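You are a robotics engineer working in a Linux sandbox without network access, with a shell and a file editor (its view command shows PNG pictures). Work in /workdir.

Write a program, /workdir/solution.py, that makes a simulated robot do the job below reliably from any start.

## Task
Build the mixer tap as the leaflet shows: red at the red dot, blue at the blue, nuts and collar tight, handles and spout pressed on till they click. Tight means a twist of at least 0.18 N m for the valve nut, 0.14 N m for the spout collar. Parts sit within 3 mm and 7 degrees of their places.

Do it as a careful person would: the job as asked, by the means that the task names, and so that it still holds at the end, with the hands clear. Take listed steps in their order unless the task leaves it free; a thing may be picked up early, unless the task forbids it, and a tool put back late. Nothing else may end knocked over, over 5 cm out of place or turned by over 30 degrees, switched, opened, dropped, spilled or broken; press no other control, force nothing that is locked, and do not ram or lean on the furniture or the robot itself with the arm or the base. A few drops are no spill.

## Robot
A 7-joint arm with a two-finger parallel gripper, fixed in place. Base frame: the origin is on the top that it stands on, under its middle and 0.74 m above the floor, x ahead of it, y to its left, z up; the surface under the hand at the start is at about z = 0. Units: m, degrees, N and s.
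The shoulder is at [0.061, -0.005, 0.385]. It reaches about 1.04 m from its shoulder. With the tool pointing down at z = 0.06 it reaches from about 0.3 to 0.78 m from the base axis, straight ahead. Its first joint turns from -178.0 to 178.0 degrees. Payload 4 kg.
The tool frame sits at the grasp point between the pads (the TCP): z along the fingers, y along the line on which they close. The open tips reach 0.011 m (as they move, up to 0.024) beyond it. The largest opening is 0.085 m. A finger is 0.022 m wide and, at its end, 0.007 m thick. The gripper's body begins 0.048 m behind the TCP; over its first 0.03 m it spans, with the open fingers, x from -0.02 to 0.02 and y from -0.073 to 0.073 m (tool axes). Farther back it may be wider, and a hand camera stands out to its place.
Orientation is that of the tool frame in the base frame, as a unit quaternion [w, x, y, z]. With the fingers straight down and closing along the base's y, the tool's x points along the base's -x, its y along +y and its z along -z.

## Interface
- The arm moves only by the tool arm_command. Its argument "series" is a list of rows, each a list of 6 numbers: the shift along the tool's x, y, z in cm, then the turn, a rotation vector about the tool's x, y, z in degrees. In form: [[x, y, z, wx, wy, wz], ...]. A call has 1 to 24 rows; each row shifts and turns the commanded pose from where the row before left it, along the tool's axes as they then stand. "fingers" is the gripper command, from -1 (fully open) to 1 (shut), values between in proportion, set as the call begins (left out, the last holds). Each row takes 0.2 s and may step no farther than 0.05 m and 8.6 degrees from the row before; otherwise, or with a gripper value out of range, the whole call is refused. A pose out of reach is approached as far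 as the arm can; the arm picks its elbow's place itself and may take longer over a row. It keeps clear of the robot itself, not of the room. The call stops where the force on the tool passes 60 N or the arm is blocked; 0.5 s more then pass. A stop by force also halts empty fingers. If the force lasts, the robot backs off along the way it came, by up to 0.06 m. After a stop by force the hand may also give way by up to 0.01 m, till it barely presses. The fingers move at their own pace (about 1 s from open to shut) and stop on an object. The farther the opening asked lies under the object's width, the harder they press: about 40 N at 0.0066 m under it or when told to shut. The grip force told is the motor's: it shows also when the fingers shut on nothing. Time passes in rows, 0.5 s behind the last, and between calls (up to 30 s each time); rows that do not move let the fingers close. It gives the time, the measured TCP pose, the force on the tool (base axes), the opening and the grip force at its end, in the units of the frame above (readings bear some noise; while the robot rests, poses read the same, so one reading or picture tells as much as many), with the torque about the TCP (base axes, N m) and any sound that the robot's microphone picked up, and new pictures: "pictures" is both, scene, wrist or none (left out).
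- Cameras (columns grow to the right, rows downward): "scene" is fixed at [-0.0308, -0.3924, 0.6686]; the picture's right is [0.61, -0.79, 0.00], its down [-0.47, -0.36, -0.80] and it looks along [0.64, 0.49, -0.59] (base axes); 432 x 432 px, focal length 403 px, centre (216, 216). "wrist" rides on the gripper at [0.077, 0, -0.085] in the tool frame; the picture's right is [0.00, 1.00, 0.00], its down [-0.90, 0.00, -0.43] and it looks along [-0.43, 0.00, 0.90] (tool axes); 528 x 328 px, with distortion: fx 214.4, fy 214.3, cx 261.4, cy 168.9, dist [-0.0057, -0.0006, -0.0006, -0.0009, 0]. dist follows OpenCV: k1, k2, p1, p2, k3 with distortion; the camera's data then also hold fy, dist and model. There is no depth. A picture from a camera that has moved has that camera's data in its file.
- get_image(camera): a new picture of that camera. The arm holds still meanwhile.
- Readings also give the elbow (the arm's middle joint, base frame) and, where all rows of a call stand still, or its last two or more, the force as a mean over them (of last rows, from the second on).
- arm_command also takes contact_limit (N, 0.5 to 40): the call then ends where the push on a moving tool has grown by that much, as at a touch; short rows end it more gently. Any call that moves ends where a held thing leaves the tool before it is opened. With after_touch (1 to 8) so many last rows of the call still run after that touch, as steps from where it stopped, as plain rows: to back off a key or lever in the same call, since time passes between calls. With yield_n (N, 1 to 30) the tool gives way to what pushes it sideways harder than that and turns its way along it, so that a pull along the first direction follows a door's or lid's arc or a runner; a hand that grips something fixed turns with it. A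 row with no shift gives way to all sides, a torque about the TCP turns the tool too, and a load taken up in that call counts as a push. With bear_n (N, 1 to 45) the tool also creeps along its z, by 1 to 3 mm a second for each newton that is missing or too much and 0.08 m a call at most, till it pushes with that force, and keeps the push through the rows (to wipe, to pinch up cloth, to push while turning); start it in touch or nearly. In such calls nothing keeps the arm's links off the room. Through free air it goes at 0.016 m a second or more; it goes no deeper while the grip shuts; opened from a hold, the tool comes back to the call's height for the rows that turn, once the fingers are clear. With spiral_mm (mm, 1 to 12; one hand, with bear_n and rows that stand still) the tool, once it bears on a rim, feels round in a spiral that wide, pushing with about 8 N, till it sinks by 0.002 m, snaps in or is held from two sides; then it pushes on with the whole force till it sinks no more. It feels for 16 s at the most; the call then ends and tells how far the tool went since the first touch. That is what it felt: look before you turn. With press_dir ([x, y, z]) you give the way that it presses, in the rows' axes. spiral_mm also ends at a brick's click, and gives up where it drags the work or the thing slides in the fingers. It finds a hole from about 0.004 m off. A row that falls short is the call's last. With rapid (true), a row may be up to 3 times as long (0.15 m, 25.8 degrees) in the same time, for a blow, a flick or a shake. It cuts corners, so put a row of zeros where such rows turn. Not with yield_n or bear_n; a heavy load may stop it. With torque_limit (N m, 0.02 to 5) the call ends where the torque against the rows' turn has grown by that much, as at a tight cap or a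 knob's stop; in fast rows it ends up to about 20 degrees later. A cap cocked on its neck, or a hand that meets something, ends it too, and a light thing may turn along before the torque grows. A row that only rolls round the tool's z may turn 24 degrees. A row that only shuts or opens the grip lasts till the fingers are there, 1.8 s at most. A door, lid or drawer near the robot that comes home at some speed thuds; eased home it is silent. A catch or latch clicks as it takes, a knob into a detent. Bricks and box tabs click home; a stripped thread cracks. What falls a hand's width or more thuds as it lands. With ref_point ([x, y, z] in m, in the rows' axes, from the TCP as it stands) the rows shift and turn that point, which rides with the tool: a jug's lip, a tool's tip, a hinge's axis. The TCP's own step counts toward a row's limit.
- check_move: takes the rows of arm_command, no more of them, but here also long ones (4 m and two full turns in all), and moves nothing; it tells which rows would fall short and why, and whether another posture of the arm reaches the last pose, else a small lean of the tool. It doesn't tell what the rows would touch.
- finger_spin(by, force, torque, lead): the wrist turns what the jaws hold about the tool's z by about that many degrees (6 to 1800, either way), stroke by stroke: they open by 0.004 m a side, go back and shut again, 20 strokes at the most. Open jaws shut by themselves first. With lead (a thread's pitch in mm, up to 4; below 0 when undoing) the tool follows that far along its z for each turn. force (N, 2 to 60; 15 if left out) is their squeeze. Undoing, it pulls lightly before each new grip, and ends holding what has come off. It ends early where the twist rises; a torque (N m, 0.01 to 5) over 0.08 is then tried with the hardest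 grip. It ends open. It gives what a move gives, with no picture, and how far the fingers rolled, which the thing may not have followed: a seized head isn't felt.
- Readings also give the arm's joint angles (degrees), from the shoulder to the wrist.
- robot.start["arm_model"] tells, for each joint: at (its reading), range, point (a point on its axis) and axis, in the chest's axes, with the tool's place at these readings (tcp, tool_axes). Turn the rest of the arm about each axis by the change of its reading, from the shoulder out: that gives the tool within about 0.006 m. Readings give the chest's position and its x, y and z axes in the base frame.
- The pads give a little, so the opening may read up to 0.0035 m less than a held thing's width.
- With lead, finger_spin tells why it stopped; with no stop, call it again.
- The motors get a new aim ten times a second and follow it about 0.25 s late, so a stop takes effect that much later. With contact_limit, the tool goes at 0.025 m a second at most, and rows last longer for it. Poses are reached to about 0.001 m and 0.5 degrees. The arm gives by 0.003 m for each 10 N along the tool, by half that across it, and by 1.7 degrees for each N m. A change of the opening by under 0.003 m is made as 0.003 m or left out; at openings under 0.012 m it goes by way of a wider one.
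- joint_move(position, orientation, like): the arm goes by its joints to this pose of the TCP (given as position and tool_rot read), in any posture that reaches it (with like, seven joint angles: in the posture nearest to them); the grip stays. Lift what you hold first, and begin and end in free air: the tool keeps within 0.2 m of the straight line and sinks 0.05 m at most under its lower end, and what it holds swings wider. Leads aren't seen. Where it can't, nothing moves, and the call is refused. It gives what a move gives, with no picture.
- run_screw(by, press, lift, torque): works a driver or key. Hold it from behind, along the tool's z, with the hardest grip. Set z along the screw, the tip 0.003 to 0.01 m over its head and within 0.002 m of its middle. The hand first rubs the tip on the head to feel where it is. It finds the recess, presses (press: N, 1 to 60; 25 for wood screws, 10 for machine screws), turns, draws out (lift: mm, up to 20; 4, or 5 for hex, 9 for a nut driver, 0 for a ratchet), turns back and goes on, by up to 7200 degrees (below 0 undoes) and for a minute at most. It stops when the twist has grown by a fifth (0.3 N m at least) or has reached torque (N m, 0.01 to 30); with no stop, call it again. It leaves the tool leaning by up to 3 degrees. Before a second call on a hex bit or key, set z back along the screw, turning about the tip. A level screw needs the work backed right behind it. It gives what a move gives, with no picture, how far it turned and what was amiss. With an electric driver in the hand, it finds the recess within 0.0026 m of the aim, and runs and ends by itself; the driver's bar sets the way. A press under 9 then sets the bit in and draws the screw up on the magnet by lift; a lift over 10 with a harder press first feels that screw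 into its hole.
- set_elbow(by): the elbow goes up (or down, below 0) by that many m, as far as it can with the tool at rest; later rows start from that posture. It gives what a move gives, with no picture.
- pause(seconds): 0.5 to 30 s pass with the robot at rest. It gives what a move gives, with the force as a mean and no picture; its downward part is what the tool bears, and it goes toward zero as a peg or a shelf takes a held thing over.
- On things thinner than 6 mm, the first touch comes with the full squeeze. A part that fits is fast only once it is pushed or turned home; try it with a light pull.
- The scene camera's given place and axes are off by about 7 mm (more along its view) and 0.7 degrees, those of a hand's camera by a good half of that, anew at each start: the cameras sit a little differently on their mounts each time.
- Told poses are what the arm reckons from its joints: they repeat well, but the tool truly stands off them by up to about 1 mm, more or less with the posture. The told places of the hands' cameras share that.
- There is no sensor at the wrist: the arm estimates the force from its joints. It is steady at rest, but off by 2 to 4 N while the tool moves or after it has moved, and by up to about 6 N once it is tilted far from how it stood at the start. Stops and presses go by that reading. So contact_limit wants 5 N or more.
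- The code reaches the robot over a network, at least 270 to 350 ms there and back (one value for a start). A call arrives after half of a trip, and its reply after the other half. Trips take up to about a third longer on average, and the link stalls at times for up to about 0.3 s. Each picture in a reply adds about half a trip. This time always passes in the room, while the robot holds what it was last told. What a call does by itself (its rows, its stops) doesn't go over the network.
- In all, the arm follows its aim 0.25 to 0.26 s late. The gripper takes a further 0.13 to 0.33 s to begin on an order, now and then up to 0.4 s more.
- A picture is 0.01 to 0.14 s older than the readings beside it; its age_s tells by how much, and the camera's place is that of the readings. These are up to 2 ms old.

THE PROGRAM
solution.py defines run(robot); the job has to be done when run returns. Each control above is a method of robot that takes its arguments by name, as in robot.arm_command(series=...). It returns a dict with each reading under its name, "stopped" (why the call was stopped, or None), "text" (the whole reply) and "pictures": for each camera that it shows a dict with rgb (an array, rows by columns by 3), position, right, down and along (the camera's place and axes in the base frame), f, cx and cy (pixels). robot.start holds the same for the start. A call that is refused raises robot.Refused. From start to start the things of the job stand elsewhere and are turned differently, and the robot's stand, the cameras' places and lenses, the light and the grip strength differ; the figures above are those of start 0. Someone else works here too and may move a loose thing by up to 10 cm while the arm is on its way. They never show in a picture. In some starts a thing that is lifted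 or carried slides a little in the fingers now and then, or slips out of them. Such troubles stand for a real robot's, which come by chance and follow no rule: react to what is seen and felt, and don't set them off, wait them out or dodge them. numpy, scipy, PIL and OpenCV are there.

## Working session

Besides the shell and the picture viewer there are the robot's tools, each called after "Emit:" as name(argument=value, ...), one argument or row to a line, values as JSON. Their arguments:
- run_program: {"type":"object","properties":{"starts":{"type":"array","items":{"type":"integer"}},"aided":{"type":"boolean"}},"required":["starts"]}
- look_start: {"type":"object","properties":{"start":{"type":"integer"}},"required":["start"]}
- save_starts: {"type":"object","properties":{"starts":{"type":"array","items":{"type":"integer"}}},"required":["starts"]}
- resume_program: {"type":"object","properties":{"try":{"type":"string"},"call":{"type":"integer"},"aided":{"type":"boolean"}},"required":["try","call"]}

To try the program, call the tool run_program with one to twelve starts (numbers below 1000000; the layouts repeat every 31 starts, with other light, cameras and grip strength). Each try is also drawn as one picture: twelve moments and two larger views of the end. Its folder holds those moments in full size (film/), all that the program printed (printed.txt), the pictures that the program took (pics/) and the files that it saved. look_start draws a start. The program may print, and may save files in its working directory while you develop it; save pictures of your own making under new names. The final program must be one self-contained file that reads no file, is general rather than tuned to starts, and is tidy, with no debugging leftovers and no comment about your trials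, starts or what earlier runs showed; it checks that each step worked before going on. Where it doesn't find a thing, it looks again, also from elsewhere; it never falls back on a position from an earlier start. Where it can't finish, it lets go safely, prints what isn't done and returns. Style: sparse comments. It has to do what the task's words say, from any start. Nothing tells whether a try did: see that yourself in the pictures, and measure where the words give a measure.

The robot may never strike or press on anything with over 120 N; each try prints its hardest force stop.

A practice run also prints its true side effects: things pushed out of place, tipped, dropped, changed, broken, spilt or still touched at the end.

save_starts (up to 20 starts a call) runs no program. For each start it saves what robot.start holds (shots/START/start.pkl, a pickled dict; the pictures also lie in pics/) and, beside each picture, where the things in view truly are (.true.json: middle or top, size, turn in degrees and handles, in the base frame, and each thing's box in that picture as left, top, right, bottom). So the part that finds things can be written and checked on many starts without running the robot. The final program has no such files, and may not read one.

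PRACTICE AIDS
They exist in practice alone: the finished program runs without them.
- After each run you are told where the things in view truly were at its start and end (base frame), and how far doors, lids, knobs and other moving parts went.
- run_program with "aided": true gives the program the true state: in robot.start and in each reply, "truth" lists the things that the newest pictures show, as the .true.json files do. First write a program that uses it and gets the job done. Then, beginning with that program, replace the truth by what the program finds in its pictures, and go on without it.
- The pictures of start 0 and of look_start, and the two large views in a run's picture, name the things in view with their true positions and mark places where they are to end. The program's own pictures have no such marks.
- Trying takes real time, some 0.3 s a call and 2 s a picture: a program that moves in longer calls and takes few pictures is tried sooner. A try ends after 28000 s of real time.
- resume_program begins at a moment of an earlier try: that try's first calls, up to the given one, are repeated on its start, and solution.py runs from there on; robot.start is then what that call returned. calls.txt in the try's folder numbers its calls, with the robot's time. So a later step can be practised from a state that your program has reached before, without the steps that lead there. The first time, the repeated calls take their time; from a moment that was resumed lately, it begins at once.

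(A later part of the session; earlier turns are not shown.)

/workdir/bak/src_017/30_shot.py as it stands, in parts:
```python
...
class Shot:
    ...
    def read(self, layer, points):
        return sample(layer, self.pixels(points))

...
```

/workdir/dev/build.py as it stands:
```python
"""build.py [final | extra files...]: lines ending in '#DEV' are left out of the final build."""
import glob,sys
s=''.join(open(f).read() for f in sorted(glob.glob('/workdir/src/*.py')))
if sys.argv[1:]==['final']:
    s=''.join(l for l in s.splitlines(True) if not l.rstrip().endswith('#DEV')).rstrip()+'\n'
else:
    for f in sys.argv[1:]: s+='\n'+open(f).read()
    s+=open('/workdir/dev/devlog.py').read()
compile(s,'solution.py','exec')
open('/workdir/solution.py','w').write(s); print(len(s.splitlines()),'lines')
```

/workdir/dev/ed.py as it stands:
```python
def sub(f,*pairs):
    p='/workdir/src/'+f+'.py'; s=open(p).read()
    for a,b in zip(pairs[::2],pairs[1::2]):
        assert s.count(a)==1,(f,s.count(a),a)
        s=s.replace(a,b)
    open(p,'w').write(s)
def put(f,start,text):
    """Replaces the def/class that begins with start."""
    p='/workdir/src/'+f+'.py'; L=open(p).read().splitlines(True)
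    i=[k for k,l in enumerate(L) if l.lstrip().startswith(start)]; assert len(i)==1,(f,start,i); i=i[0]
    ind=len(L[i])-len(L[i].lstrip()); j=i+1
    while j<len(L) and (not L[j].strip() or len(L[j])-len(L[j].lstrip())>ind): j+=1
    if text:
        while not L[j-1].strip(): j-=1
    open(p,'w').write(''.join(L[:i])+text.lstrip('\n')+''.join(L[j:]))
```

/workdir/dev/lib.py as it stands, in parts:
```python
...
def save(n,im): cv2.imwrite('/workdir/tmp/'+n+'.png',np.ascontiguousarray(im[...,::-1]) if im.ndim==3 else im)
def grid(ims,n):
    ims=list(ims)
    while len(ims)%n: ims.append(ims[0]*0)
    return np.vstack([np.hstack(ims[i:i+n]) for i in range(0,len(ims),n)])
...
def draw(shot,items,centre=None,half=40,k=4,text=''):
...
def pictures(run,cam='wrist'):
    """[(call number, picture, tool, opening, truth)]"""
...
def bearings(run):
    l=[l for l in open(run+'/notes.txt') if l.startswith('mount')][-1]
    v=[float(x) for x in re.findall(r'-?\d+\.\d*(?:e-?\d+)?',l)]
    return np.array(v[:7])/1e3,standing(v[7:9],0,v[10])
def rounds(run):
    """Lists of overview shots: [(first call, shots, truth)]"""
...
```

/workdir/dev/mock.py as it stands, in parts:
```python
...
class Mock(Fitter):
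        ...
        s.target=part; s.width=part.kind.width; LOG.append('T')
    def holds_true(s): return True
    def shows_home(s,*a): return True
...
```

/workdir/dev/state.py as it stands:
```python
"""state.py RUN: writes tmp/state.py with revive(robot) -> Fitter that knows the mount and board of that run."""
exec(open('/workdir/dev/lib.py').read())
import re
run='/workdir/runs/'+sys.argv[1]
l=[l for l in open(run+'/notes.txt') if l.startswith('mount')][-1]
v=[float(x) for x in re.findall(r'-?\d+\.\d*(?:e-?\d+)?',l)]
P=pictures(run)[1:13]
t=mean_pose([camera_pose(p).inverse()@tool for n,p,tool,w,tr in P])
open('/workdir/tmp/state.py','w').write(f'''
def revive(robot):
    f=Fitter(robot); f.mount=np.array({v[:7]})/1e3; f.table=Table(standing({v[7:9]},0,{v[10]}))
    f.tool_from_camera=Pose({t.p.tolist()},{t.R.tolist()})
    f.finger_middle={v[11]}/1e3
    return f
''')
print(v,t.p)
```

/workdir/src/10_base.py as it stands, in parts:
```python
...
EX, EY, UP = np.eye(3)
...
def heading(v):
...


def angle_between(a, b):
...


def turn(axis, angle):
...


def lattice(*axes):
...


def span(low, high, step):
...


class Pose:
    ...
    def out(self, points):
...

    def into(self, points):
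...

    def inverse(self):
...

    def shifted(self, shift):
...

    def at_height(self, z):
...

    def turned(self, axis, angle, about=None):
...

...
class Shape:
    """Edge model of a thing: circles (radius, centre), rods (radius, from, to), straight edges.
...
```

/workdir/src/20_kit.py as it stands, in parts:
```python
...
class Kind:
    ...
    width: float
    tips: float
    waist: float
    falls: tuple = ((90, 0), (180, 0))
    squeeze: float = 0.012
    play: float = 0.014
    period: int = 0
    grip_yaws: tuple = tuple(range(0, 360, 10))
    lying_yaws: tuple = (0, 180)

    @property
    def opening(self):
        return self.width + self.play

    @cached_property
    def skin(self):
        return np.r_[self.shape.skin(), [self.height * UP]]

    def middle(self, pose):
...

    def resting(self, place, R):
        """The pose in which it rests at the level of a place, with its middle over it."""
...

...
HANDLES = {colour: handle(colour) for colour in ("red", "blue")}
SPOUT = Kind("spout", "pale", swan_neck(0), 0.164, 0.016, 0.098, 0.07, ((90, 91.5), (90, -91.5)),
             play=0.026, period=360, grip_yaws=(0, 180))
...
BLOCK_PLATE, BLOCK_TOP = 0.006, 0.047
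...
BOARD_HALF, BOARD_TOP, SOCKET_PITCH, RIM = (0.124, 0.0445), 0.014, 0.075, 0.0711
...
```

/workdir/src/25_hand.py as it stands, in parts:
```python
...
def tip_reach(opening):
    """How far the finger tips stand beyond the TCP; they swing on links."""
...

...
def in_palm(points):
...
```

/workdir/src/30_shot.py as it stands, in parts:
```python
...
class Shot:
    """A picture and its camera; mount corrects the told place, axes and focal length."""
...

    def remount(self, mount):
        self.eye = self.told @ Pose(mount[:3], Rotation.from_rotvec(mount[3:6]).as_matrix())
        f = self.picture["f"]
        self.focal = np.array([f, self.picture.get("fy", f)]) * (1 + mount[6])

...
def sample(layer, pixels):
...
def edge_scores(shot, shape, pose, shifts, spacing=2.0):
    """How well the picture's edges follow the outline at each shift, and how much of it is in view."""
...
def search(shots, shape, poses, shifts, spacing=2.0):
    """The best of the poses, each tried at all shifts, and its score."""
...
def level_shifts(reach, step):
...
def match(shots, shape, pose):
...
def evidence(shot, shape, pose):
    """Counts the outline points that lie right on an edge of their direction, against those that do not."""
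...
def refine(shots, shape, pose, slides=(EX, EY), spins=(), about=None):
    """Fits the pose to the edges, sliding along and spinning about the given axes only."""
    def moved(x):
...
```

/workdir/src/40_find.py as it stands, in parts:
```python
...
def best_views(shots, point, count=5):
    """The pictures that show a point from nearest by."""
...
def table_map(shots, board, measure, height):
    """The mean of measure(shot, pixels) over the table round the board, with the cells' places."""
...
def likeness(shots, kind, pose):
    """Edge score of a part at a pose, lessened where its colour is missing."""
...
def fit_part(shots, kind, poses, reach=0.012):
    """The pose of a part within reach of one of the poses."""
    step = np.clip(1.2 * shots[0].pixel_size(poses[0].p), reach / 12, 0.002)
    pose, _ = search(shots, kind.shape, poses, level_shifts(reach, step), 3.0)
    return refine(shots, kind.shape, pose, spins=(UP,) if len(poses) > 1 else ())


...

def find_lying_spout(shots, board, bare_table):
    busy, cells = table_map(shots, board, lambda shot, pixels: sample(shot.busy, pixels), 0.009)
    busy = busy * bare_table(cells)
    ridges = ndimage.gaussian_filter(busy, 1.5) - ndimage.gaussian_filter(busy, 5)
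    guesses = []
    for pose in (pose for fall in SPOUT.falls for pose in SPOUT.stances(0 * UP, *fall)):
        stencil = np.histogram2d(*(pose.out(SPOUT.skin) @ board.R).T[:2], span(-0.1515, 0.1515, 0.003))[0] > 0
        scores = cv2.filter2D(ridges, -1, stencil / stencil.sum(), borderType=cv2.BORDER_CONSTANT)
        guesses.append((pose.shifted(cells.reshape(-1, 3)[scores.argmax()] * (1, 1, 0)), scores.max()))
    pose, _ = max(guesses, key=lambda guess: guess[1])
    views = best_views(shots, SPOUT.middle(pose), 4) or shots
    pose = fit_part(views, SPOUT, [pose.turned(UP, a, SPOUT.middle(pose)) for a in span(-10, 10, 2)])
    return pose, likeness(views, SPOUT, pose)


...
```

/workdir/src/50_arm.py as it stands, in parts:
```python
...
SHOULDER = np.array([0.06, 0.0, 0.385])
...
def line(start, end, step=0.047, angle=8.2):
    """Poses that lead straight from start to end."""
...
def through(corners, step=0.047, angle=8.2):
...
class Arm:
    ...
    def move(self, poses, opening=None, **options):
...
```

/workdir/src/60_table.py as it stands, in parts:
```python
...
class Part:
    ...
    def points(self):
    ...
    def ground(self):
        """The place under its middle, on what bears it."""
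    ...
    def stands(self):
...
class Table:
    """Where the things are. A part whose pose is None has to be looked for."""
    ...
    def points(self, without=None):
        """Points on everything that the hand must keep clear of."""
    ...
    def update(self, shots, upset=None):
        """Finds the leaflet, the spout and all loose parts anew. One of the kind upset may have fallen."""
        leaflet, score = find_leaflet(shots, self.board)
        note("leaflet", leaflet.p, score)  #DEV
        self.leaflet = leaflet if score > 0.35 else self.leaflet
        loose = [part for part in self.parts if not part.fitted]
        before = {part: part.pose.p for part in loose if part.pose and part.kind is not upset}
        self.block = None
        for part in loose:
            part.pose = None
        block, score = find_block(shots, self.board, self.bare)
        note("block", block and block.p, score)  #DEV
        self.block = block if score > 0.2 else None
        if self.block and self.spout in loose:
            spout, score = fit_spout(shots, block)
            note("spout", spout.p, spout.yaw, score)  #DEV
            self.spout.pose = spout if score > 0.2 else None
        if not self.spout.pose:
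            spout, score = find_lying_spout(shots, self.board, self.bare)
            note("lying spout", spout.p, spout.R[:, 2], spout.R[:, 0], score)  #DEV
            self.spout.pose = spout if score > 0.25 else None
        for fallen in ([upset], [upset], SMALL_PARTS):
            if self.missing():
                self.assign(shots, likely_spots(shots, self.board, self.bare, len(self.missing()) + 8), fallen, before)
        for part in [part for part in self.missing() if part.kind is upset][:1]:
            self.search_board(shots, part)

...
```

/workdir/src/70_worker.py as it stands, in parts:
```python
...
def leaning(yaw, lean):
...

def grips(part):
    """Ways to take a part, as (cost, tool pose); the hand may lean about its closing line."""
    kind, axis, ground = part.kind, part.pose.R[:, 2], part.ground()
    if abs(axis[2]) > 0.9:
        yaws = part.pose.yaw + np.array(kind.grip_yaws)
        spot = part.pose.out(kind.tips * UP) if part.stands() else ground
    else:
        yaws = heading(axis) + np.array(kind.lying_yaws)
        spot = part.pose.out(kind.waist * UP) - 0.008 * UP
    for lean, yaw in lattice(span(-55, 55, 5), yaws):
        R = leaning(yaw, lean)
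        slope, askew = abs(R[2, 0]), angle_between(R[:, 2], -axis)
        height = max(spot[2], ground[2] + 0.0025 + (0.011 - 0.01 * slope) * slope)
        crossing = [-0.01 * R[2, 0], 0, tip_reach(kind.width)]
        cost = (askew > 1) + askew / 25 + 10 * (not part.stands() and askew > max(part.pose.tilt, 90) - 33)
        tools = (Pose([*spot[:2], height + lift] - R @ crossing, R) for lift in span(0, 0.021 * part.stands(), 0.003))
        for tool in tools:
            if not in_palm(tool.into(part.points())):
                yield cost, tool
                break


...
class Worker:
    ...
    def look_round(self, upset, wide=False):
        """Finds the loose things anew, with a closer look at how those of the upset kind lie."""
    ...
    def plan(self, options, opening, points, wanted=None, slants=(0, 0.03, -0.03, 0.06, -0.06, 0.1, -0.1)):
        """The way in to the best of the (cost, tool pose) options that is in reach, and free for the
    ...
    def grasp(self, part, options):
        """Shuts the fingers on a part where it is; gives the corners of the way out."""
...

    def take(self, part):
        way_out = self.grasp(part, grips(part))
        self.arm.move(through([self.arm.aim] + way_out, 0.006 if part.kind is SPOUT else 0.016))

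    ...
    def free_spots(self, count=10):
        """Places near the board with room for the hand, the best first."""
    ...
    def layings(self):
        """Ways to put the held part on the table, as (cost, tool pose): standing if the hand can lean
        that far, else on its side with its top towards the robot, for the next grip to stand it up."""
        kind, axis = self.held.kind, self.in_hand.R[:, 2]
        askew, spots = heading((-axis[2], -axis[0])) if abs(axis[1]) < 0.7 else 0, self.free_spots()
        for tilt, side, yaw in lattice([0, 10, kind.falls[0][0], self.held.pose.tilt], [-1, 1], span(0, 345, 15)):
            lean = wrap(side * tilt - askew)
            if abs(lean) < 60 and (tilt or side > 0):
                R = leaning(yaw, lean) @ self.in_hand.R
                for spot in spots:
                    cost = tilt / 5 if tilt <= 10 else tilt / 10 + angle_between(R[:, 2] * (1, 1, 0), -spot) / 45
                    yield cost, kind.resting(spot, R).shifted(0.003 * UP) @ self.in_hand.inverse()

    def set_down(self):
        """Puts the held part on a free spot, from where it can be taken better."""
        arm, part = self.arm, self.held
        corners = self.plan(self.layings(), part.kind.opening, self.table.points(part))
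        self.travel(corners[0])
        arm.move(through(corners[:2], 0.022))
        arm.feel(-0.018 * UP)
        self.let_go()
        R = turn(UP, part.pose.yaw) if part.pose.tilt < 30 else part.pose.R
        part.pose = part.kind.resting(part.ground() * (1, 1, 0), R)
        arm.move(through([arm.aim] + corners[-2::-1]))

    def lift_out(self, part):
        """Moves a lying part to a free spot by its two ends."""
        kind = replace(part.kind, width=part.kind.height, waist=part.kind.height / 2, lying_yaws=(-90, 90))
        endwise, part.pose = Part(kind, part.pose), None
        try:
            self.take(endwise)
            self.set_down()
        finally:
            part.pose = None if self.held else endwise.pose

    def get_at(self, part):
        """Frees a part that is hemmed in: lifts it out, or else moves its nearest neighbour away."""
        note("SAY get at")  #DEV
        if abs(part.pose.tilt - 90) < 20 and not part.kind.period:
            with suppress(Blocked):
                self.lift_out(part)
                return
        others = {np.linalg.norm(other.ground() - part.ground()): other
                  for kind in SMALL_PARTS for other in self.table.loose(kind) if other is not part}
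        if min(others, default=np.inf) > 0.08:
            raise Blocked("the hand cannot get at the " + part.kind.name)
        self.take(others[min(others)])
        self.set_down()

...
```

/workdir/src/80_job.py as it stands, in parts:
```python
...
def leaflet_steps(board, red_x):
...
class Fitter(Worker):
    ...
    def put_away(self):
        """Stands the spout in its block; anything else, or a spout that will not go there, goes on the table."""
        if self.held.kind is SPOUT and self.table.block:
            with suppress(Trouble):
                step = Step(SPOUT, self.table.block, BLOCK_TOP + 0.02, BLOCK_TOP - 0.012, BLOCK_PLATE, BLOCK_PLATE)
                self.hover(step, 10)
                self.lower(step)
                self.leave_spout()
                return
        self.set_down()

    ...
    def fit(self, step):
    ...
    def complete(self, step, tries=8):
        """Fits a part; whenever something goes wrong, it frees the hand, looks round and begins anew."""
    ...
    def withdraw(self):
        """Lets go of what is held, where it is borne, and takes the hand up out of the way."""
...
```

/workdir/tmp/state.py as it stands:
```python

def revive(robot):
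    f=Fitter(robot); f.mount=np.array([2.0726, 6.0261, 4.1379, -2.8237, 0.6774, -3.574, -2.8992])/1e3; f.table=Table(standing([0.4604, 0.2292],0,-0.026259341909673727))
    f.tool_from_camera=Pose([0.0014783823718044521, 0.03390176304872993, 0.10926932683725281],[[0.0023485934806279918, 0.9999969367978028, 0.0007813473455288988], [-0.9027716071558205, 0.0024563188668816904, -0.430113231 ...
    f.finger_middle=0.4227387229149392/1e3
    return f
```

```bash
cd /workdir && sed -i 's/    def holds_true(s): return True/    def holds_true(s): return True\n    def true_up(s,*a): pass/' dev/mock.py && cat > dev/spouts.py <<'E'
exec(open('/workdir/dev/lib.py').read())
def samples():
    for r,src in [('%03d_start58'%i,'025_start58') for i in range(27,34)]+[('025_start21',)*2]:
        mount,board=bearings('/workdir/runs/'+src)
        P=pictures('/workdir/runs/'+r)[-12:] if r!=src else rounds(r)[2][1]
        t=Table(board)
        for s in leaflet_steps(board,-SOCKET_PITCH)[:-1]:
            p=[p for p in t.parts if p.kind is s.kind and not p.fitted][0]; p.fitted,p.pose=True,s.place.at_height(s.home)
        tr=[x for p in P for x in p[4] if 'swan' in x['name']]
        yield r,t,[Shot(p,mount,tl,w) for n,p,tl,w,_ in P],tr[-1]
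if __name__=='__main__':
    ims=[]
    def note(*a):
        if a[0] in('lying spout','block','spout'): print('  ',a[0],round(a[-1],2),end='')
    for r,t,sh,tr in samples():
        t0=time.time(); t.update(sh,SPOUT); c=np.array(tr['centre'])
        print(' ',r,tr['centre'],tr['tilt'],t.spout.pose and (SPOUT.middle(t.spout.pose),round(t.spout.pose.tilt)),round(time.time()-t0))
        ims.append(draw(best_views(sh,c,1)[0],[(SPOUT.shape,t.spout.pose)] if t.spout.pose else [],c,75,2.3,r))
    save('a',grid(ims,4))
E
python dev/spouts.py
```

```text
   block 0.65   spout 0.09   lying spout 0.23  027_start58 [0.455, 0.257, 0.036] 111 None 5
   block 0.64   spout 0.08   lying spout 0.5  028_start58 [0.573, 0.334, 0.02] 88 (array([0.6076, 0.3029, 0.0078]), 90) 5
   block 0.64   spout 0.11   lying spout 0.55  029_start58 [0.184, 0.244, 0.009] 90 (array([0.174 , 0.2894, 0.0078]), 90) 5
   block 0.64   spout 0.09   lying spout 0.53  030_start58 [0.489, -0.136, 0.009] 90 (array([ 0.5299, -0.1283,  0.0079]), 90) 4
   block 0.64   spout 0.09   lying spout 0.53  031_start58 [0.201, 0.403, 0.009] 90 (array([0.209 , 0.45  , 0.0078]), 90) 4
   block 0.61   spout 0.09   lying spout 0.52  032_start58 [0.897, 0.4, 0.009] 90 (array([0.9145, 0.4359, 0.0079]), 90) 4
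   block 0.65   spout 0.1   lying spout 0.58  033_start58 [0.195, -0.028, 0.009] 90 (array([ 0.2284, -0.0465,  0.0079]), 90) 4
   block 0.63   spout 0.12   lying spout 0.51  025_start21 [0.521, 0.101, 0.009] 90 (array([0.4797, 0.1222, 0.0078]), 90) 5
```

View /workdir/tmp/a.png

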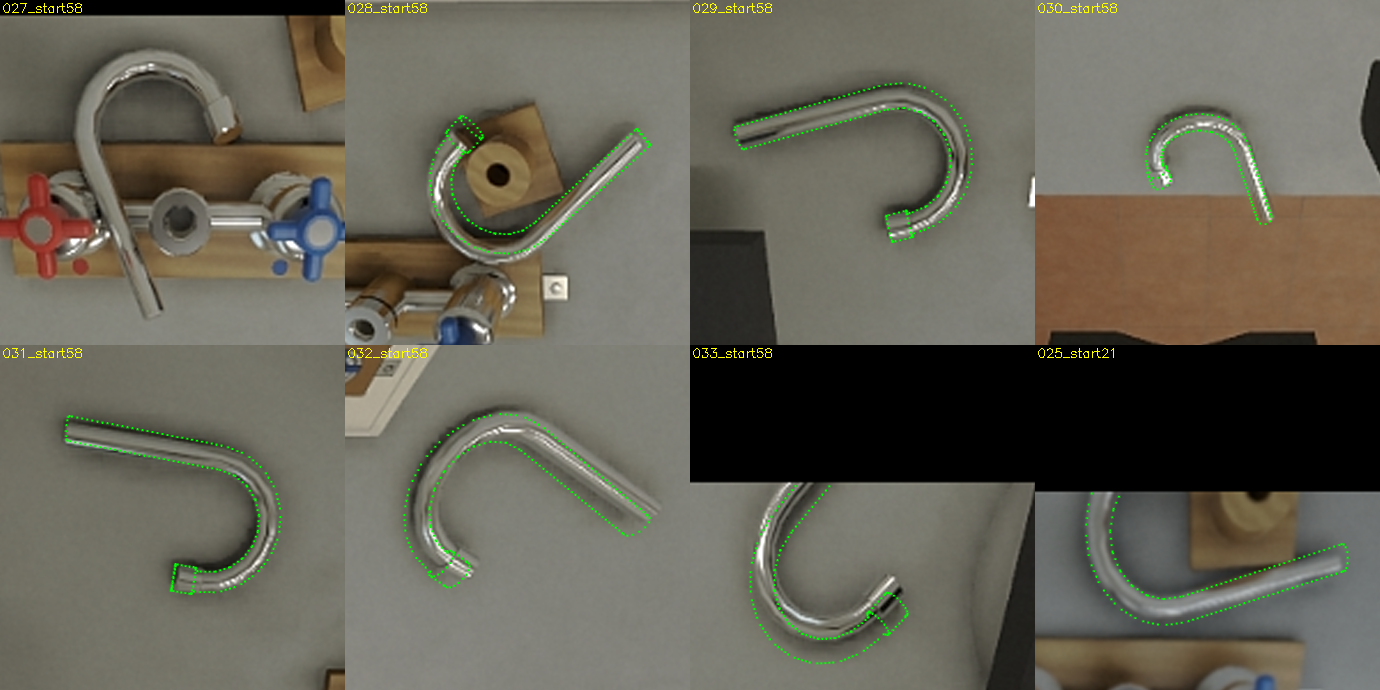

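```bash
cd /workdir && cat > tmp/e.py <<'E'
exec(open('/workdir/dev/ed.py').read())
put('40_find','def find_lying_spout','''
def fit_lying_spout(shots, pose, slides, spins):
    """Its mirror images and shadow offer many edges, so the fit begins from several places."""
    for reach in (0.005, 0.002):
        starts = [pose.shifted(shift) for shift in level_shifts(reach, reach)]
        fits = [refine(shots, SPOUT.shape, start, slides, spins, SPOUT.middle(start)) for start in starts]
        pose = max(fits, key=lambda fit: sum(evidence(shot, SPOUT.shape, fit) for shot in shots))
    return pose


def find_lying_spout(shots, board, known_points):
    """The pose of the spout after a fall, flat on the table or propped up on something, and its score."""
    known, layers, guesses = KDTree(known_points), [], []
    for height in span(0.008, 0.098, 0.01):
        busy, cells = table_map(shots, board, lambda shot, pixels: sample(shot.busy ** 4, pixels), height)
        ridges = ndimage.gaussian_filter(busy, 1.5) - ndimage.gaussian_filter(busy, 5)
        layers.append(np.pad(ridges * np.isinf(known.query(cells, distance_upper_bound=0.006)[0]), 50))
    layers = np.array(layers, np.float32)
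    spine = np.vstack([np.linspace(a, b, round(np.linalg.norm(b - a) / 0.014) + 1)[1:] for _, a, b in SPOUT.shape.rods])
    for yaw, side, pitch, roll in lattice(span(0, 350, 10), [-90, 90], span(-24, 24, 12), span(-30, 30, 15)):
        pose = SPOUT.resting(0 * UP, turn(UP, yaw) @ turn(EY, 90 + pitch) @ turn(UP, side + roll))
        steps = np.rint(pose.out(spine) @ board.R / (0.003, 0.003, 0.01) + (50, 50, -0.8)).astype(int)
        scores = sum(layers[min(k, 9), i:i - 100, j:j - 100] for i, j, k in steps)
        guesses.append((scores.max(), pose.shifted(cells.reshape(-1, 3)[scores.argmax()] * (1, 1, 0))))
    fits, axes = [], np.eye(3)
    for _, pose in sorted(guesses, key=lambda guess: -guess[0])[:12]:
        views = best_views(shots, SPOUT.middle(pose), 5) or shots
        pose = refine(views, SPOUT.shape, pose, axes, axes, SPOUT.middle(pose))
        fits.append((match(views, SPOUT.shape, pose), pose, views))
    _, pose, views = max(fits, key=lambda fit: fit[0])
    pose = fit_lying_spout(views, pose, axes, axes)
    return pose, likeness(views, SPOUT, pose)
''')
sub('60_table','find_lying_spout(shots, self.board, self.bare)','find_lying_spout(shots, self.board, self.points())')
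E
python tmp/e.py; sed -i 's/(SPOUT.middle(t.spout.pose),round(t.spout.pose.tilt))/((t.spout.pose.out([0.0472,0,0.082])-c).round(4)*1e3,round(t.spout.pose.tilt),round(t.spout.pose.R[2,0],2))/' dev/spouts.py; python dev/spouts.py
```

```text
   block 0.65   spout 0.09   lying spout 0.37  027_start58 [0.455, 0.257, 0.036] 111 (array([-275.3, -374.8,    3. ]), 120, np.float64(-0.41)) 9
   block 0.64   spout 0.08   lying spout 0.4  028_start58 [0.573, 0.334, 0.02] 88 (array([-390.1, -466.9,    6.5]), 115, np.float64(-0.5)) 9
   block 0.64   spout 0.11   lying spout 0.51  029_start58 [0.184, 0.244, 0.009] 90 (array([-2. , -3.7, -2.5]), 88, np.float64(-0.03)) 13
   block 0.64   spout 0.09   lying spout 0.54  030_start58 [0.489, -0.136, 0.009] 90 (array([  1.9, -15. , -15.8]), 90, np.float64(-0.01)) 11
   block 0.64   spout 0.09   lying spout 0.52  031_start58 [0.201, 0.403, 0.009] 90 (array([ 0.3,  1.7, -0.4]), 90, np.float64(-0.07)) 11
   block 0.61   spout 0.09   lying spout 0.51  032_start58 [0.897, 0.4, 0.009] 90 (array([-0.9,  2.5, -8.2]), 89, np.float64(0.03)) 11
   block 0.65   spout 0.1   lying spout 0.55  033_start58 [0.195, -0.028, 0.009] 90 (array([-7.2,  6.5,  1.4]), 91, np.float64(0.06)) 12
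   block 0.63   spout 0.12   lying spout 0.47  025_start21 [0.521, 0.101, 0.009] 90 (array([-139.6,  557.2,   29.5]), 70, np.float64(-0.54)) 10
```

View /workdir/tmp/a.png

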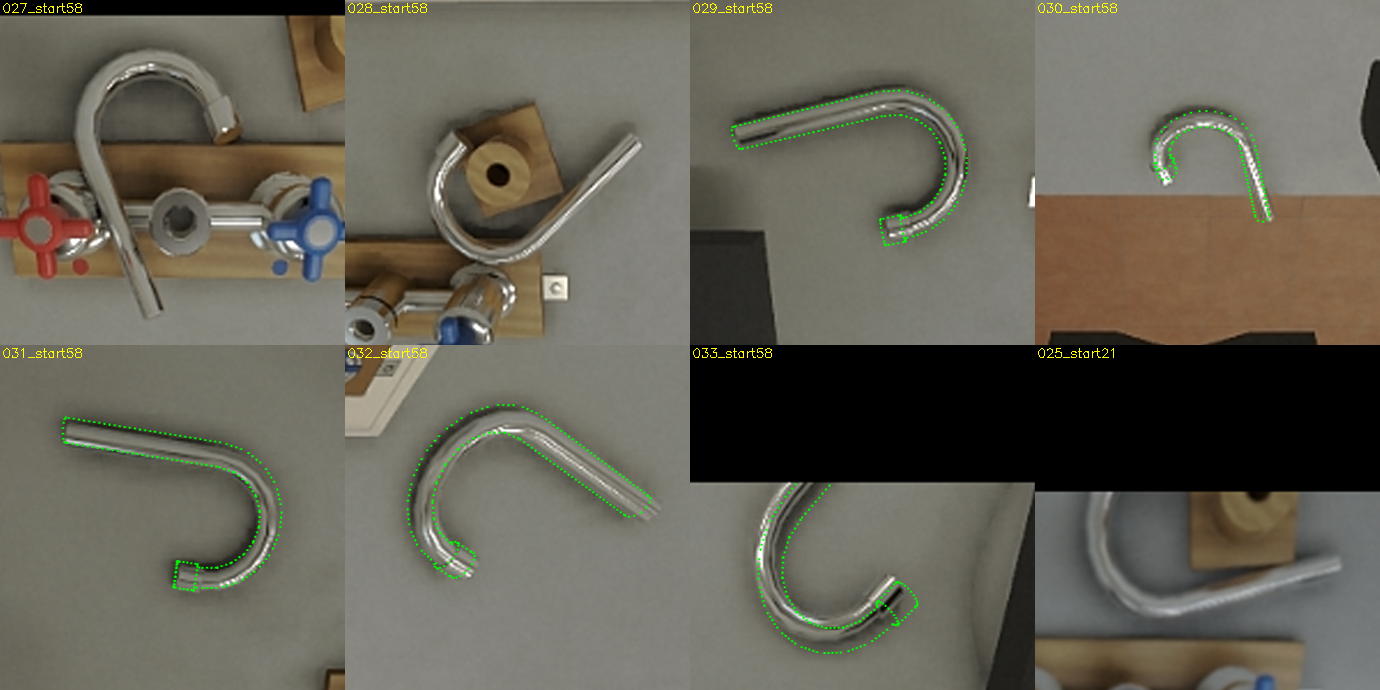

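```bash
cd /workdir && cp bak/src_025/40_find.py bak/src_025/60_table.py src/ && cat > tmp/t.py <<'E'
__name__='x'
exec(open('/workdir/dev/spouts.py').read())
def note(*a): pass
def err(p,c): return np.round((p.out([0.0472,0,0.082])-c)@p.R*1e3)[[0,2]]
for r,t,sh,tr in samples():
    t.update(sh,SPOUT); c=np.array(tr['centre']); p=t.spout.pose
    if not p: continue
    v=best_views(sh,c,5); out=[err(p,c)]
    S=SPOUT.shape
    for radii in ((0.5,1),(0.2,0.6,1)):
        sc=0; sh_=level_shifts(0.014,0.001); poses=[p.turned(UP,a,SPOUT.middle(p)) for a in range(-8,9)]
        sc=np.array([sum(edge_scores(s,Shape(S.circles,[(k*r_,a,b) for r_,a,b in S.rods]),q,sh_,3)[0] for s in v for k in radii) for q in poses])
        i,j=np.unravel_index(sc.argmax(),sc.shape); q=poses[i].shifted(sh_[j]); out+=[err(q,c),err(refine(v,S,q,spins=(UP,)),c)]
    for s in v:
        g=s.rgb.mean(2); hp=g-cv2.GaussianBlur(g,(0,0),1.5); dx,dy=cv2.Sobel(hp,cv2.CV_32F,1,0)/8,cv2.Sobel(hp,cv2.CV_32F,0,1)/8
        k=s.open/(dx*dx+dy*dy+(s.grain/2.5)**2); s.edge=np.dstack([(dx*dx-dy*dy)*k,2*dx*dy*k]).astype(np.float32)
    q,sc=search(v,S,poses,sh_); out+=[err(q,c),round(sc,2)]
    print(r,*out)
E
python tmp/t.py
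```

```text
028_start58 [ 1. -4.] [-0.  1.] [-1.  2.] [-1.  1.] [-1.  2.] [-1. -1.] 0.49
029_start58 [1. 2.] [0. 1.] [1. 1.] [0. 1.] [1. 1.] [0. 1.] 0.54
030_start58 [ 6. -5.] [ 3. -6.] [ 5. -4.] [ 2. -5.] [ 5. -4.] [ 2. -3.] 0.6
031_start58 [-1. -0.] [-0.  1.] [-2.  1.] [-0.  1.] [-2.  1.] [-1.  2.] 0.5
032_start58 [7. 2.] [9. 7.] [9. 5.] [9. 6.] [9. 4.] [5. 1.] 0.42
033_start58 [10.  8.] [10.  8.] [9. 9.] [6. 8.] [7. 5.] [ 1. -1.] 0.5
025_start21 [ 1. -1.] [ 1. -0.] [1. 2.] [ 3. -1.] [4. 2.] [2. 2.] 0.46
```

```bash
cd /workdir && cat > tmp/e.py <<'E'
exec(open('/workdir/dev/ed.py').read())
sub('30_shot','''    def remount(self, mount):
''','''    def crisp(self):
        """The same view without soft shading, such as shadows."""
        fine = 128 + 3 * (self.rgb - cv2.GaussianBlur(self.rgb, (0, 0), 1.5))
        return Shot(dict(self.picture, rgb=fine), self.mount, self.tool, self.opening)

    def remount(self, mount):
        self.mount = mount
''')
sub('40_find','''    step = np.clip(1.2 * shots''','''    shots = [shot.crisp() for shot in shots] if kind is SPOUT else shots
    step = np.clip(1.2 * shots''')
put('70_worker','def grips(','''
def grips_at(part, spot, yaws):
    """Tool poses with the finger tips at a spot, or as near as table and palm allow; the hand may lean
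    about its closing line."""
    points = part.points()
    for lean, yaw in lattice(span(-55, 55, 5), yaws):
        R = leaning(yaw, lean)
        slope = abs(R[2, 0])
        height = max(spot[2], points[:, 2].min() + 0.0025 + (0.011 - 0.01 * slope) * slope)
        tool = Pose([*spot[:2], height] - R @ [-0.01 * R[2, 0], 0, tip_reach(part.kind.width)], R)
        lifts = [lift for lift in span(0, 0.021, 0.003) if not in_palm(tool.into(points - lift * UP))]
        if lifts:
            yield tool.shifted(lifts[0] * UP)


def grips(part):
    """Ways to take a part so that it can be set upright, as (cost, tool pose)."""
    kind, axis = part.kind, part.pose.R[:, 2]
    if abs(axis[2]) > 0.9:
        yaws = part.pose.yaw + np.array(kind.grip_yaws)
        spot = part.pose.out(kind.tips * UP) if part.stands() else part.ground()
    else:
        yaws = heading(axis) + np.array([0, 180])
        spot = part.pose.out(kind.waist * UP) - 0.008 * UP
    for tool in grips_at(part, spot, yaws):
        askew = angle_between(tool.R[:, 2], -axis)
        yield (askew > 1) + askew / 25 + 10 * (not part.stands() and askew > max(part.pose.tilt, 90) - 33), tool


def makeshift_grips(part):
    """Other ways to take a lying part: the spout anywhere along its tube, the rest by their two ends."""
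    ends = [(a, b) for _, a, b in SPOUT.shape.rods] if part.kind is SPOUT else [(0 * UP, part.kind.height * UP)]
    for a, b in part.pose.out(ends):
        yaws = heading(b - a) + np.array([0, 180] if part.kind is SPOUT else [-90, 90])
        for tool in grips_at(part, (a + b) / 2 - 0.008 * UP, yaws):
            yield (180 - tool.tilt) / 25, tool
''')
sub('20_kit','    lying_yaws: tuple = (0, 180)\n','')
put('70_worker','def take(self','''
    def take(self, part, ways=grips):
        way_out = self.grasp(part, ways(part))
        self.arm.move(through([self.arm.aim] + way_out, 0.006 if part.kind is SPOUT else 0.016))
''')
put('70_worker','def lift_out','''
    def lift_out(self, part):
        """Moves a lying part to a free spot, with its top towards the robot."""
        kind = part.kind if part.kind is SPOUT else replace(part.kind, width=part.kind.height)
        moved, part.pose = Part(kind, part.pose), None
        try:
            self.take(moved, makeshift_grips)
            poses = [kind.resting(spot + 0.003 * UP, turn(UP, yaw) @ moved.pose.R)
                     for spot in self.free_spots() for yaw in range(0, 360, 15)]
            self.set_down((angle_between(pose.R[:, 2], -pose.p) / 45, pose @ self.in_hand.inverse()) for pose in poses)
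        finally:
            part.pose = None if self.held else moved.pose
''')
sub('70_worker',' if abs(axis[1]) < 0.7 else 0, self.free_spots()',', self.free_spots()',
'''    def set_down(self):
''','''    def set_down(self, ways=None):
''','self.plan(self.layings(), part','self.plan(ways or self.layings(), part','< 20 and not part.kind.period:','< 20 and part.kind not in HANDLES.values():')
sub('80_job','BLOCK_TOP + 0.02, BLOCK_TOP - 0.012, BLOCK_PLATE, BLOCK_PLATE)','BLOCK_TOP + 0.02, BLOCK_TOP - 0.015, 0, 0)')
E
python tmp/e.py; python dev/spouts.py | cut -c30-; python dev/mock.py 22 | cut -c1-300; python dev/state.py 025_start21 > /dev/null;  cat > tmp/exp.py <<'E'
def run(robot):
    f=revive(robot); steps=leaflet_steps(f.table.board,-SOCKET_PITCH); f.arm.facing=heading(f.table.board.p-SHOULDER)
    for s in steps[:-1]:
        p=[p for p in f.table.parts if p.kind is s.kind and not p.fitted][0]; p.fitted,p.pose=True,s.place.at_height(s.home)
    note('STEP spout 0'); f.look_round(SPOUT)
    try: f.complete(steps[-1],4)
    except Trouble as e: print(e)
    f.withdraw()
E
python dev/build.py tmp/state.py tmp/exp.py
```

```text
lying spout 0.23  027_start58 [0.455, 0.257, 0.036] 111 None 5
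lying spout 0.47  028_start58 [0.573, 0.334, 0.02] 88 (array([  0.2,   5.7, -10.9]), 90, np.float64(0.03)) 5
lying spout 0.55  029_start58 [0.184, 0.244, 0.009] 90 (array([ 1.5, -0.4,  0.1]), 90, np.float64(0.03)) 5
lying spout 0.5  030_start58 [0.489, -0.136, 0.009] 90 (array([-1.5, -4.9,  0.1]), 90, np.float64(0.03)) 5
lying spout 0.54  031_start58 [0.201, 0.403, 0.009] 90 (array([1.7, 1.2, 0.1]), 90, np.float64(0.03)) 5
lying spout 0.49  032_start58 [0.897, 0.4, 0.009] 90 (array([-4.2, -4.3,  0.1]), 90, np.float64(0.03)) 5
ying spout 0.46  033_start58 [0.195, -0.028, 0.009] 90 (array([-3.6, -2.4,  0.1]), 90, np.float64(0.03)) 5
lying spout 0.52  025_start21 [0.521, 0.101, 0.009] 90 (array([ 0.4, -1.1,  0.1]), 90, np.float64(0.03)) 5
22 +5 j7 100 37s  | seal: plan7.5/3.5 T T gap2.9 [-0.031  0.069  0.03 ] 60 False | collar: <SAY swing -50.0 0.071 0.003 0.000 lean 30> T T | spout: plan4.1/14.0 T
1794 lines
```

```bash
cd /workdir && cat > tmp/e.py <<'E'
exec(open('/workdir/dev/ed.py').read())
sub('70_worker','''            with suppress(Blocked):
                self.lift_out(part)
                return
''','''            try:
                self.lift_out(part)
                return
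            except Blocked:
                if self.held:
                    raise
''')
E
python tmp/e.py; python dev/build.py tmp/state.py tmp/exp.py; sed -n '556,562p' runs/025_start21/calls.txt | cut -c1-80; tail -2 runs/028_start58/calls.txt | cut -c1-80
```

```text
1797 lines
556 971.6 s arm_command
557 972.0 s get_image
558 972.6 s get_image
559 974.4 s arm_command
560 975.6 s arm_command
561 980.8 s arm_command
562 981.2 s get_image
616 1045.3 s arm_command
617 1045.7 s get_image
```

Emit:
resume_program(
  try="025_start21",
  call=559,
  aided=true,
)

```text
start 21: the program crashed; ended at 1149 s after 86 calls; force stops 0; side effects: none; picture: runs/034_start21/film.png
truly, at the start (base frame, m): seat seal middle [0.536, 0.589, 0.007], turned -3.0 degrees; red cartridge middle [0.332, 0.02, 0.027], turned -11.0 degrees; valve shroud middle [0.419, 0.309, 0.014], turned 113.0 degrees; seat seal middle [0.298, 0.267, 0.007], turned -83.0 degrees; blue cartridge middle [0.381, 0.233, 0.027], turned -65.0 degrees; valve shroud middle [0.223, 0.128, 0.014], turned -80.0 degrees; spout bush middle [0.642, 0.328, 0.014], turned -137.0 degrees; valve nut middle [0.463, 0.49, 0.007], turned 47.0 degrees; red tap handle middle [0.702, 0.274, 0.014], turned -175.0 degrees; valve nut middle [0.351, -0.12, 0.007], turned -135.0 degrees; blue tap handle middle [0.49, -0.053, 0.014], turned 34.0 degrees; spout collar middle [0.62, 0.196, 0.007], turned 100.0 degrees; swan spout middle [0.542, 0.117, 0.089], turned 143.0 degrees
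truly, at the end (base frame, m): valve shroud middle [0.527, 0.272, 0.074], turned 89.0 degrees; valve shroud middle [0.421, 0.166, 0.074], turned -95.0 degrees; spout bush middle [0.473, 0.219, 0.061], turned -137.0 degrees; red tap handle middle [0.527, 0.272, 0.104], turned 136.0 degrees; blue tap handle middle [0.421, 0.166, 0.104], turned -45.0 degrees; spout collar middle [0.474, 0.219, 0.071], turned 104.0 degrees; swan spout middle [0.49, 0.119, 0.089], turned -150.0 degrees; spout block middle [0.513, 0.078, 0.024], turned -128.0 degrees; leaflet middle [0.755, 0.073, 0.133], turned -138.0 degrees
Trying the spout again: the spout is not where it was.
Traceback (most recent call last):
  File "solution.py", line 1794, in run
    try: _run(_Log(robot))
         ~~~~^^^^^^^^^^^^^
  File "solution.py", line 1752, in run
    try: f.complete(steps[-1],4)
         ~~~~~~~~~~^^^^^^^^^^^^^
  File "solution.py", line 1705, in complete
    self.fit(step)
    ~~~~~~~~^^^^^^
  File "solution.py", line 1668, in fit
    self.bring(step)
    ~~~~~~~~~~^^^^^^
  File "solution.py", line 1493, in bring
    self.put_away()
    ~~~~~~~~~~~~~^^
  File "solution.py", line 1473, in put_away
    self.set_down()
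    ~~~~~~~~~~~~~^^
  File "solution.py", line 1301, in set_down
    corners = self.plan(ways or self.layings(), part.kind.opening, self.table.points(part))
                                                ^^^^^^^^^
AttributeError: 'NoneType' object has no attribute 'kind'
```

```bash
cd /workdir && python dev/s.py 034_start21 | cut -c1-700
```

```text
== 034_start21
spout: <SAY get at> T plan11.0/14.0 <the spout is not where it was> plan10.0/14.0 T L8.1 <Traceback (most recent call last):> <cpu 18>
```

```bash
cd /workdir && awk '/^SAY get/{p=1} p' runs/034_start21/notes.txt | grep -v "get_i\|fingers=-1.0\|^  File\|^    " | cut -c1-250 | head -42
```

```text
SAY get at
  #25 check series=13  every row is in reach
plan cost 1.4 gap 14.0 [  0.5169  18.8831   0.0267 -38.7424   0.      -0.    ] [0.   0.   0.06]
  #26 arm_c series=10 fingers=0.012 1027.8 [0.5485,0.1693,0.0865] [-1.1,2.3,2.1] 0.0427 0.0 tz -0.01 j[27,52,14,92,-18,38,-25] 
sight spout [0.4311 0.0676 0.0078] [-9.1538 17.221   0.    ] -39 0.41 TRUE [0.521, 0.101] yaw -40.0 tilt 90 z [-0.003, 0.022]
  #28 arm_c series=3 1030.0 [0.5583,0.163,0.0863] [1.2,1.4,-0.4] 0.0427 0.0 tz -0.07 j[27,52,16,91,-20,39,-31] 
  #29 arm_c series=4 contact=8 1033.5 [0.5584,0.1629,0.0263] [0.4,2.6,0.5] 0.0427 0.1 tz 0.03 j[26,59,14,89,-22,34,-30] 
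  #30 arm_c series=1 fingers=0.906 1035.3 [0.5585,0.1634,0.0268] [0.8,-0.1,-1.3] 0.0175 43.2 tz -0.07 j[26,59,14,89,-22,34,-30] 
in hand [-63.1505  81.2882  20.2272] 0.0175
  #32 arm_c series=12 1039.2 [0.5591,0.1637,0.0868] [-3.0,1.3,-2.0] 0.0175 43.4 tz -0.14 j[28,53,16,90,-20,41,-32] 
  #33 check series=18  every row is in reach
plan cost 1.7 gap 14.0 [ 0.4275 49.3266  0.03   85.8979 -0.4279 -0.3731] [0.   0.   0.06]
  #34 arm_c series=24 1046.3 [0.3626,0.3165,0.1789] [-0.3,0.4,-0.3] 0.0175 44.2 tz -0.04 j[33,36,-20,106,19,40,55] 
  #35 arm_c series=8 1048.8 [0.3388,0.3251,0.0885] [0.4,1.5,2.2] 0.0175 43.6 tz -0.03 j[38,46,-17,110,29,27,59] 
  #36 arm_c series=3 1050.2 [0.3401,0.3253,0.0408] [-0.1,0.2,-0.8] 0.0175 44.0 tz -0.12 j[40,52,-13,110,32,21,56] 
  #37 arm_c series=6 contact=5 1052.5 [0.3396,0.3258,0.0266] [-1.2,-0.1,0.7] 0.0175 44.1 tz 0.04 j[41,54,-12,110,33,19,55] stopped in row 6: the force on the tool changed by as much as was asked; the commanded pose now lies on the row's line, as far 
  #38 arm_c series=1 fingers=0.012 1054.2 [0.3396,0.3257,0.0265] [-1.1,0.0,0.3] 0.0423 0.0 tz 0.04 j[41,54,-12,110,33,19,55] 
  #39 arm_c series=3 1055.8 [0.3397,0.3251,0.09] [-1.5,0.8,0.0] 0.0423 0.1 tz -0.17 j[37,46,-18,110,30,27,58] 
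  #40 check series=17  every row is in reach
plan cost 11.0 gap 14.0 [  0.4318  42.6192   0.0287  -6.8516  -4.1754 -34.75  ] [0.   0.   0.06]
  #41 arm_c series=14 fingers=0.012 1060.1 [0.3774,0.2922,0.0888] [0.4,1.8,-0.3] 0.0423 0.1 tz -0.14 j[48,51,1,142,-8,-48,-4] 
sight spout [0.4432 0.361  0.0083] [ 1.2521 22.4001  0.    ] 134 0.27 TRUE [0.39, 0.377] yaw 126.0 tilt 90 z [-0.003, 0.022]
TROUBLE the spout is not where it was
leaflet [0.6898 0.1446 0.    ] 0.8607726105747588
block [0.5141 0.0774 0.    ] 0.5927330713497905
spout [0.514  0.0776 0.006 ] 79.00692417279089 0.10069405059048368
lying spout [0.4835 0.3983 0.0078] [-0.7122 -0.702   0.    ] [-0.7018  0.7119  0.0262] 0.503046222529107
  #69 set_e by=0.3 1110.4 [0.6163,0.373,0.3096] [-1.7,1.7,0.5] 0.0851 0.0 tz -0.16 j[36,57,9,32,-8,91,-76] out of reach, approached as far as the arm can: row 1
  #70 check series=16  every row is in reach
plan cost 10.0 gap 14.0 [  0.4993  43.019    0.0274   1.57     1.2329 -44.9831] [0.   0.   0.06]
  #71 arm_c series=13 fingers=0.012 1115.8 [0.424,0.3397,0.0871] [1.1,2.5,0.4] 0.0416 0.1 tz -0.13 j[44,57,4,136,4,-59,-3] 
sight spout [0.4822 0.3999 0.0078] [-1.305  1.604  0.   ] 133 0.53 TRUE [0.39, 0.377] yaw 126.0 tilt 90 z [-0.003, 0.022]
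  #73 arm_c series=2 1117.8 [0.4233,0.3433,0.0883] [-0.7,1.7,0.6] 0.0416 0.1 tz -0.35 j[46,57,3,136,2,-58,-3] 
  #74 arm_c series=4 contact=8 1121.3 [0.4221,0.3438,0.0264] [-0.9,-0.1,1.1] 0.0416 0.1 tz -0.1 j[46,68,3,132,1,-66,-3] 
  #75 arm_c series=3 1122.7 [0.4224,0.3443,0.0274] [1.5,1.9,0.3] 0.0416 0.1 tz -0.14 j[46,68,3,132,1,-65,-3] 
  #76 arm_c series=1 fingers=0.906 1124.6 [0.4224,0.3442,0.0275] [1.6,1.9,0.4] 0.0161 43.3 tz -0.15 j[46,68,3,132,1,-65,-3] 
in hand [44.0493  0.3137 71.7956] 0.0161
  #78 arm_c series=11 1128.3 [0.422,0.3442,0.0876] [-0.4,2.3,-0.4] 0.0161 44.0 tz -0.39 j[46,57,3,136,1,-58,-3] 
  #79 check series=16  every row is in reach
plan cost 1.6 gap 13.6 [  0.4787  10.6553   0.0819  22.4514 -17.2391  41.6525] [0.   0.   0.06]
  #80 arm_c series=24 1135.3 [0.5311,0.0891,0.2151] [-0.5,2.5,0.1] 0.0161 43.8 tz 0.11 j[22,69,14,41,2,114,22] 
  #81 arm_c series=3 1136.8 [0.5314,0.0888,0.1555] [-1.5,-0.6,-0.4] 0.0161 44.1 tz -0.05 j[22,73,13,42,2,108,20] 
```

```bash
cd /workdir && awk '/^lowered/{p=1} p' runs/034_start21/notes.txt | cut -c1-350 | head -4
```

```text
lowered 8.1 [-0.6106 -0.2193] aimed [0. 0.] True
  #85 arm_c series=1 fingers=0.012 1147.1 [0.5302,0.088,0.09] [-0.2,1.2,0.9] 0.0416 0.0 tz 0.16 j[21,79,12,41,1,104,19] 
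  #86 arm_c series=5 1149.2 [0.5669,0.1124,0.1361] [-0.8,-0.3,-0.1] 0.0416 0.0 tz -0.2 j[22,83,24,23,-9,117,22] out of reach, approached as far as the arm can: row 5 (row 5: joint 6 at its end (1 is at the shoulder); short by 0.016 m and 2.0 degrees)
Traceback (most recent call last):
```

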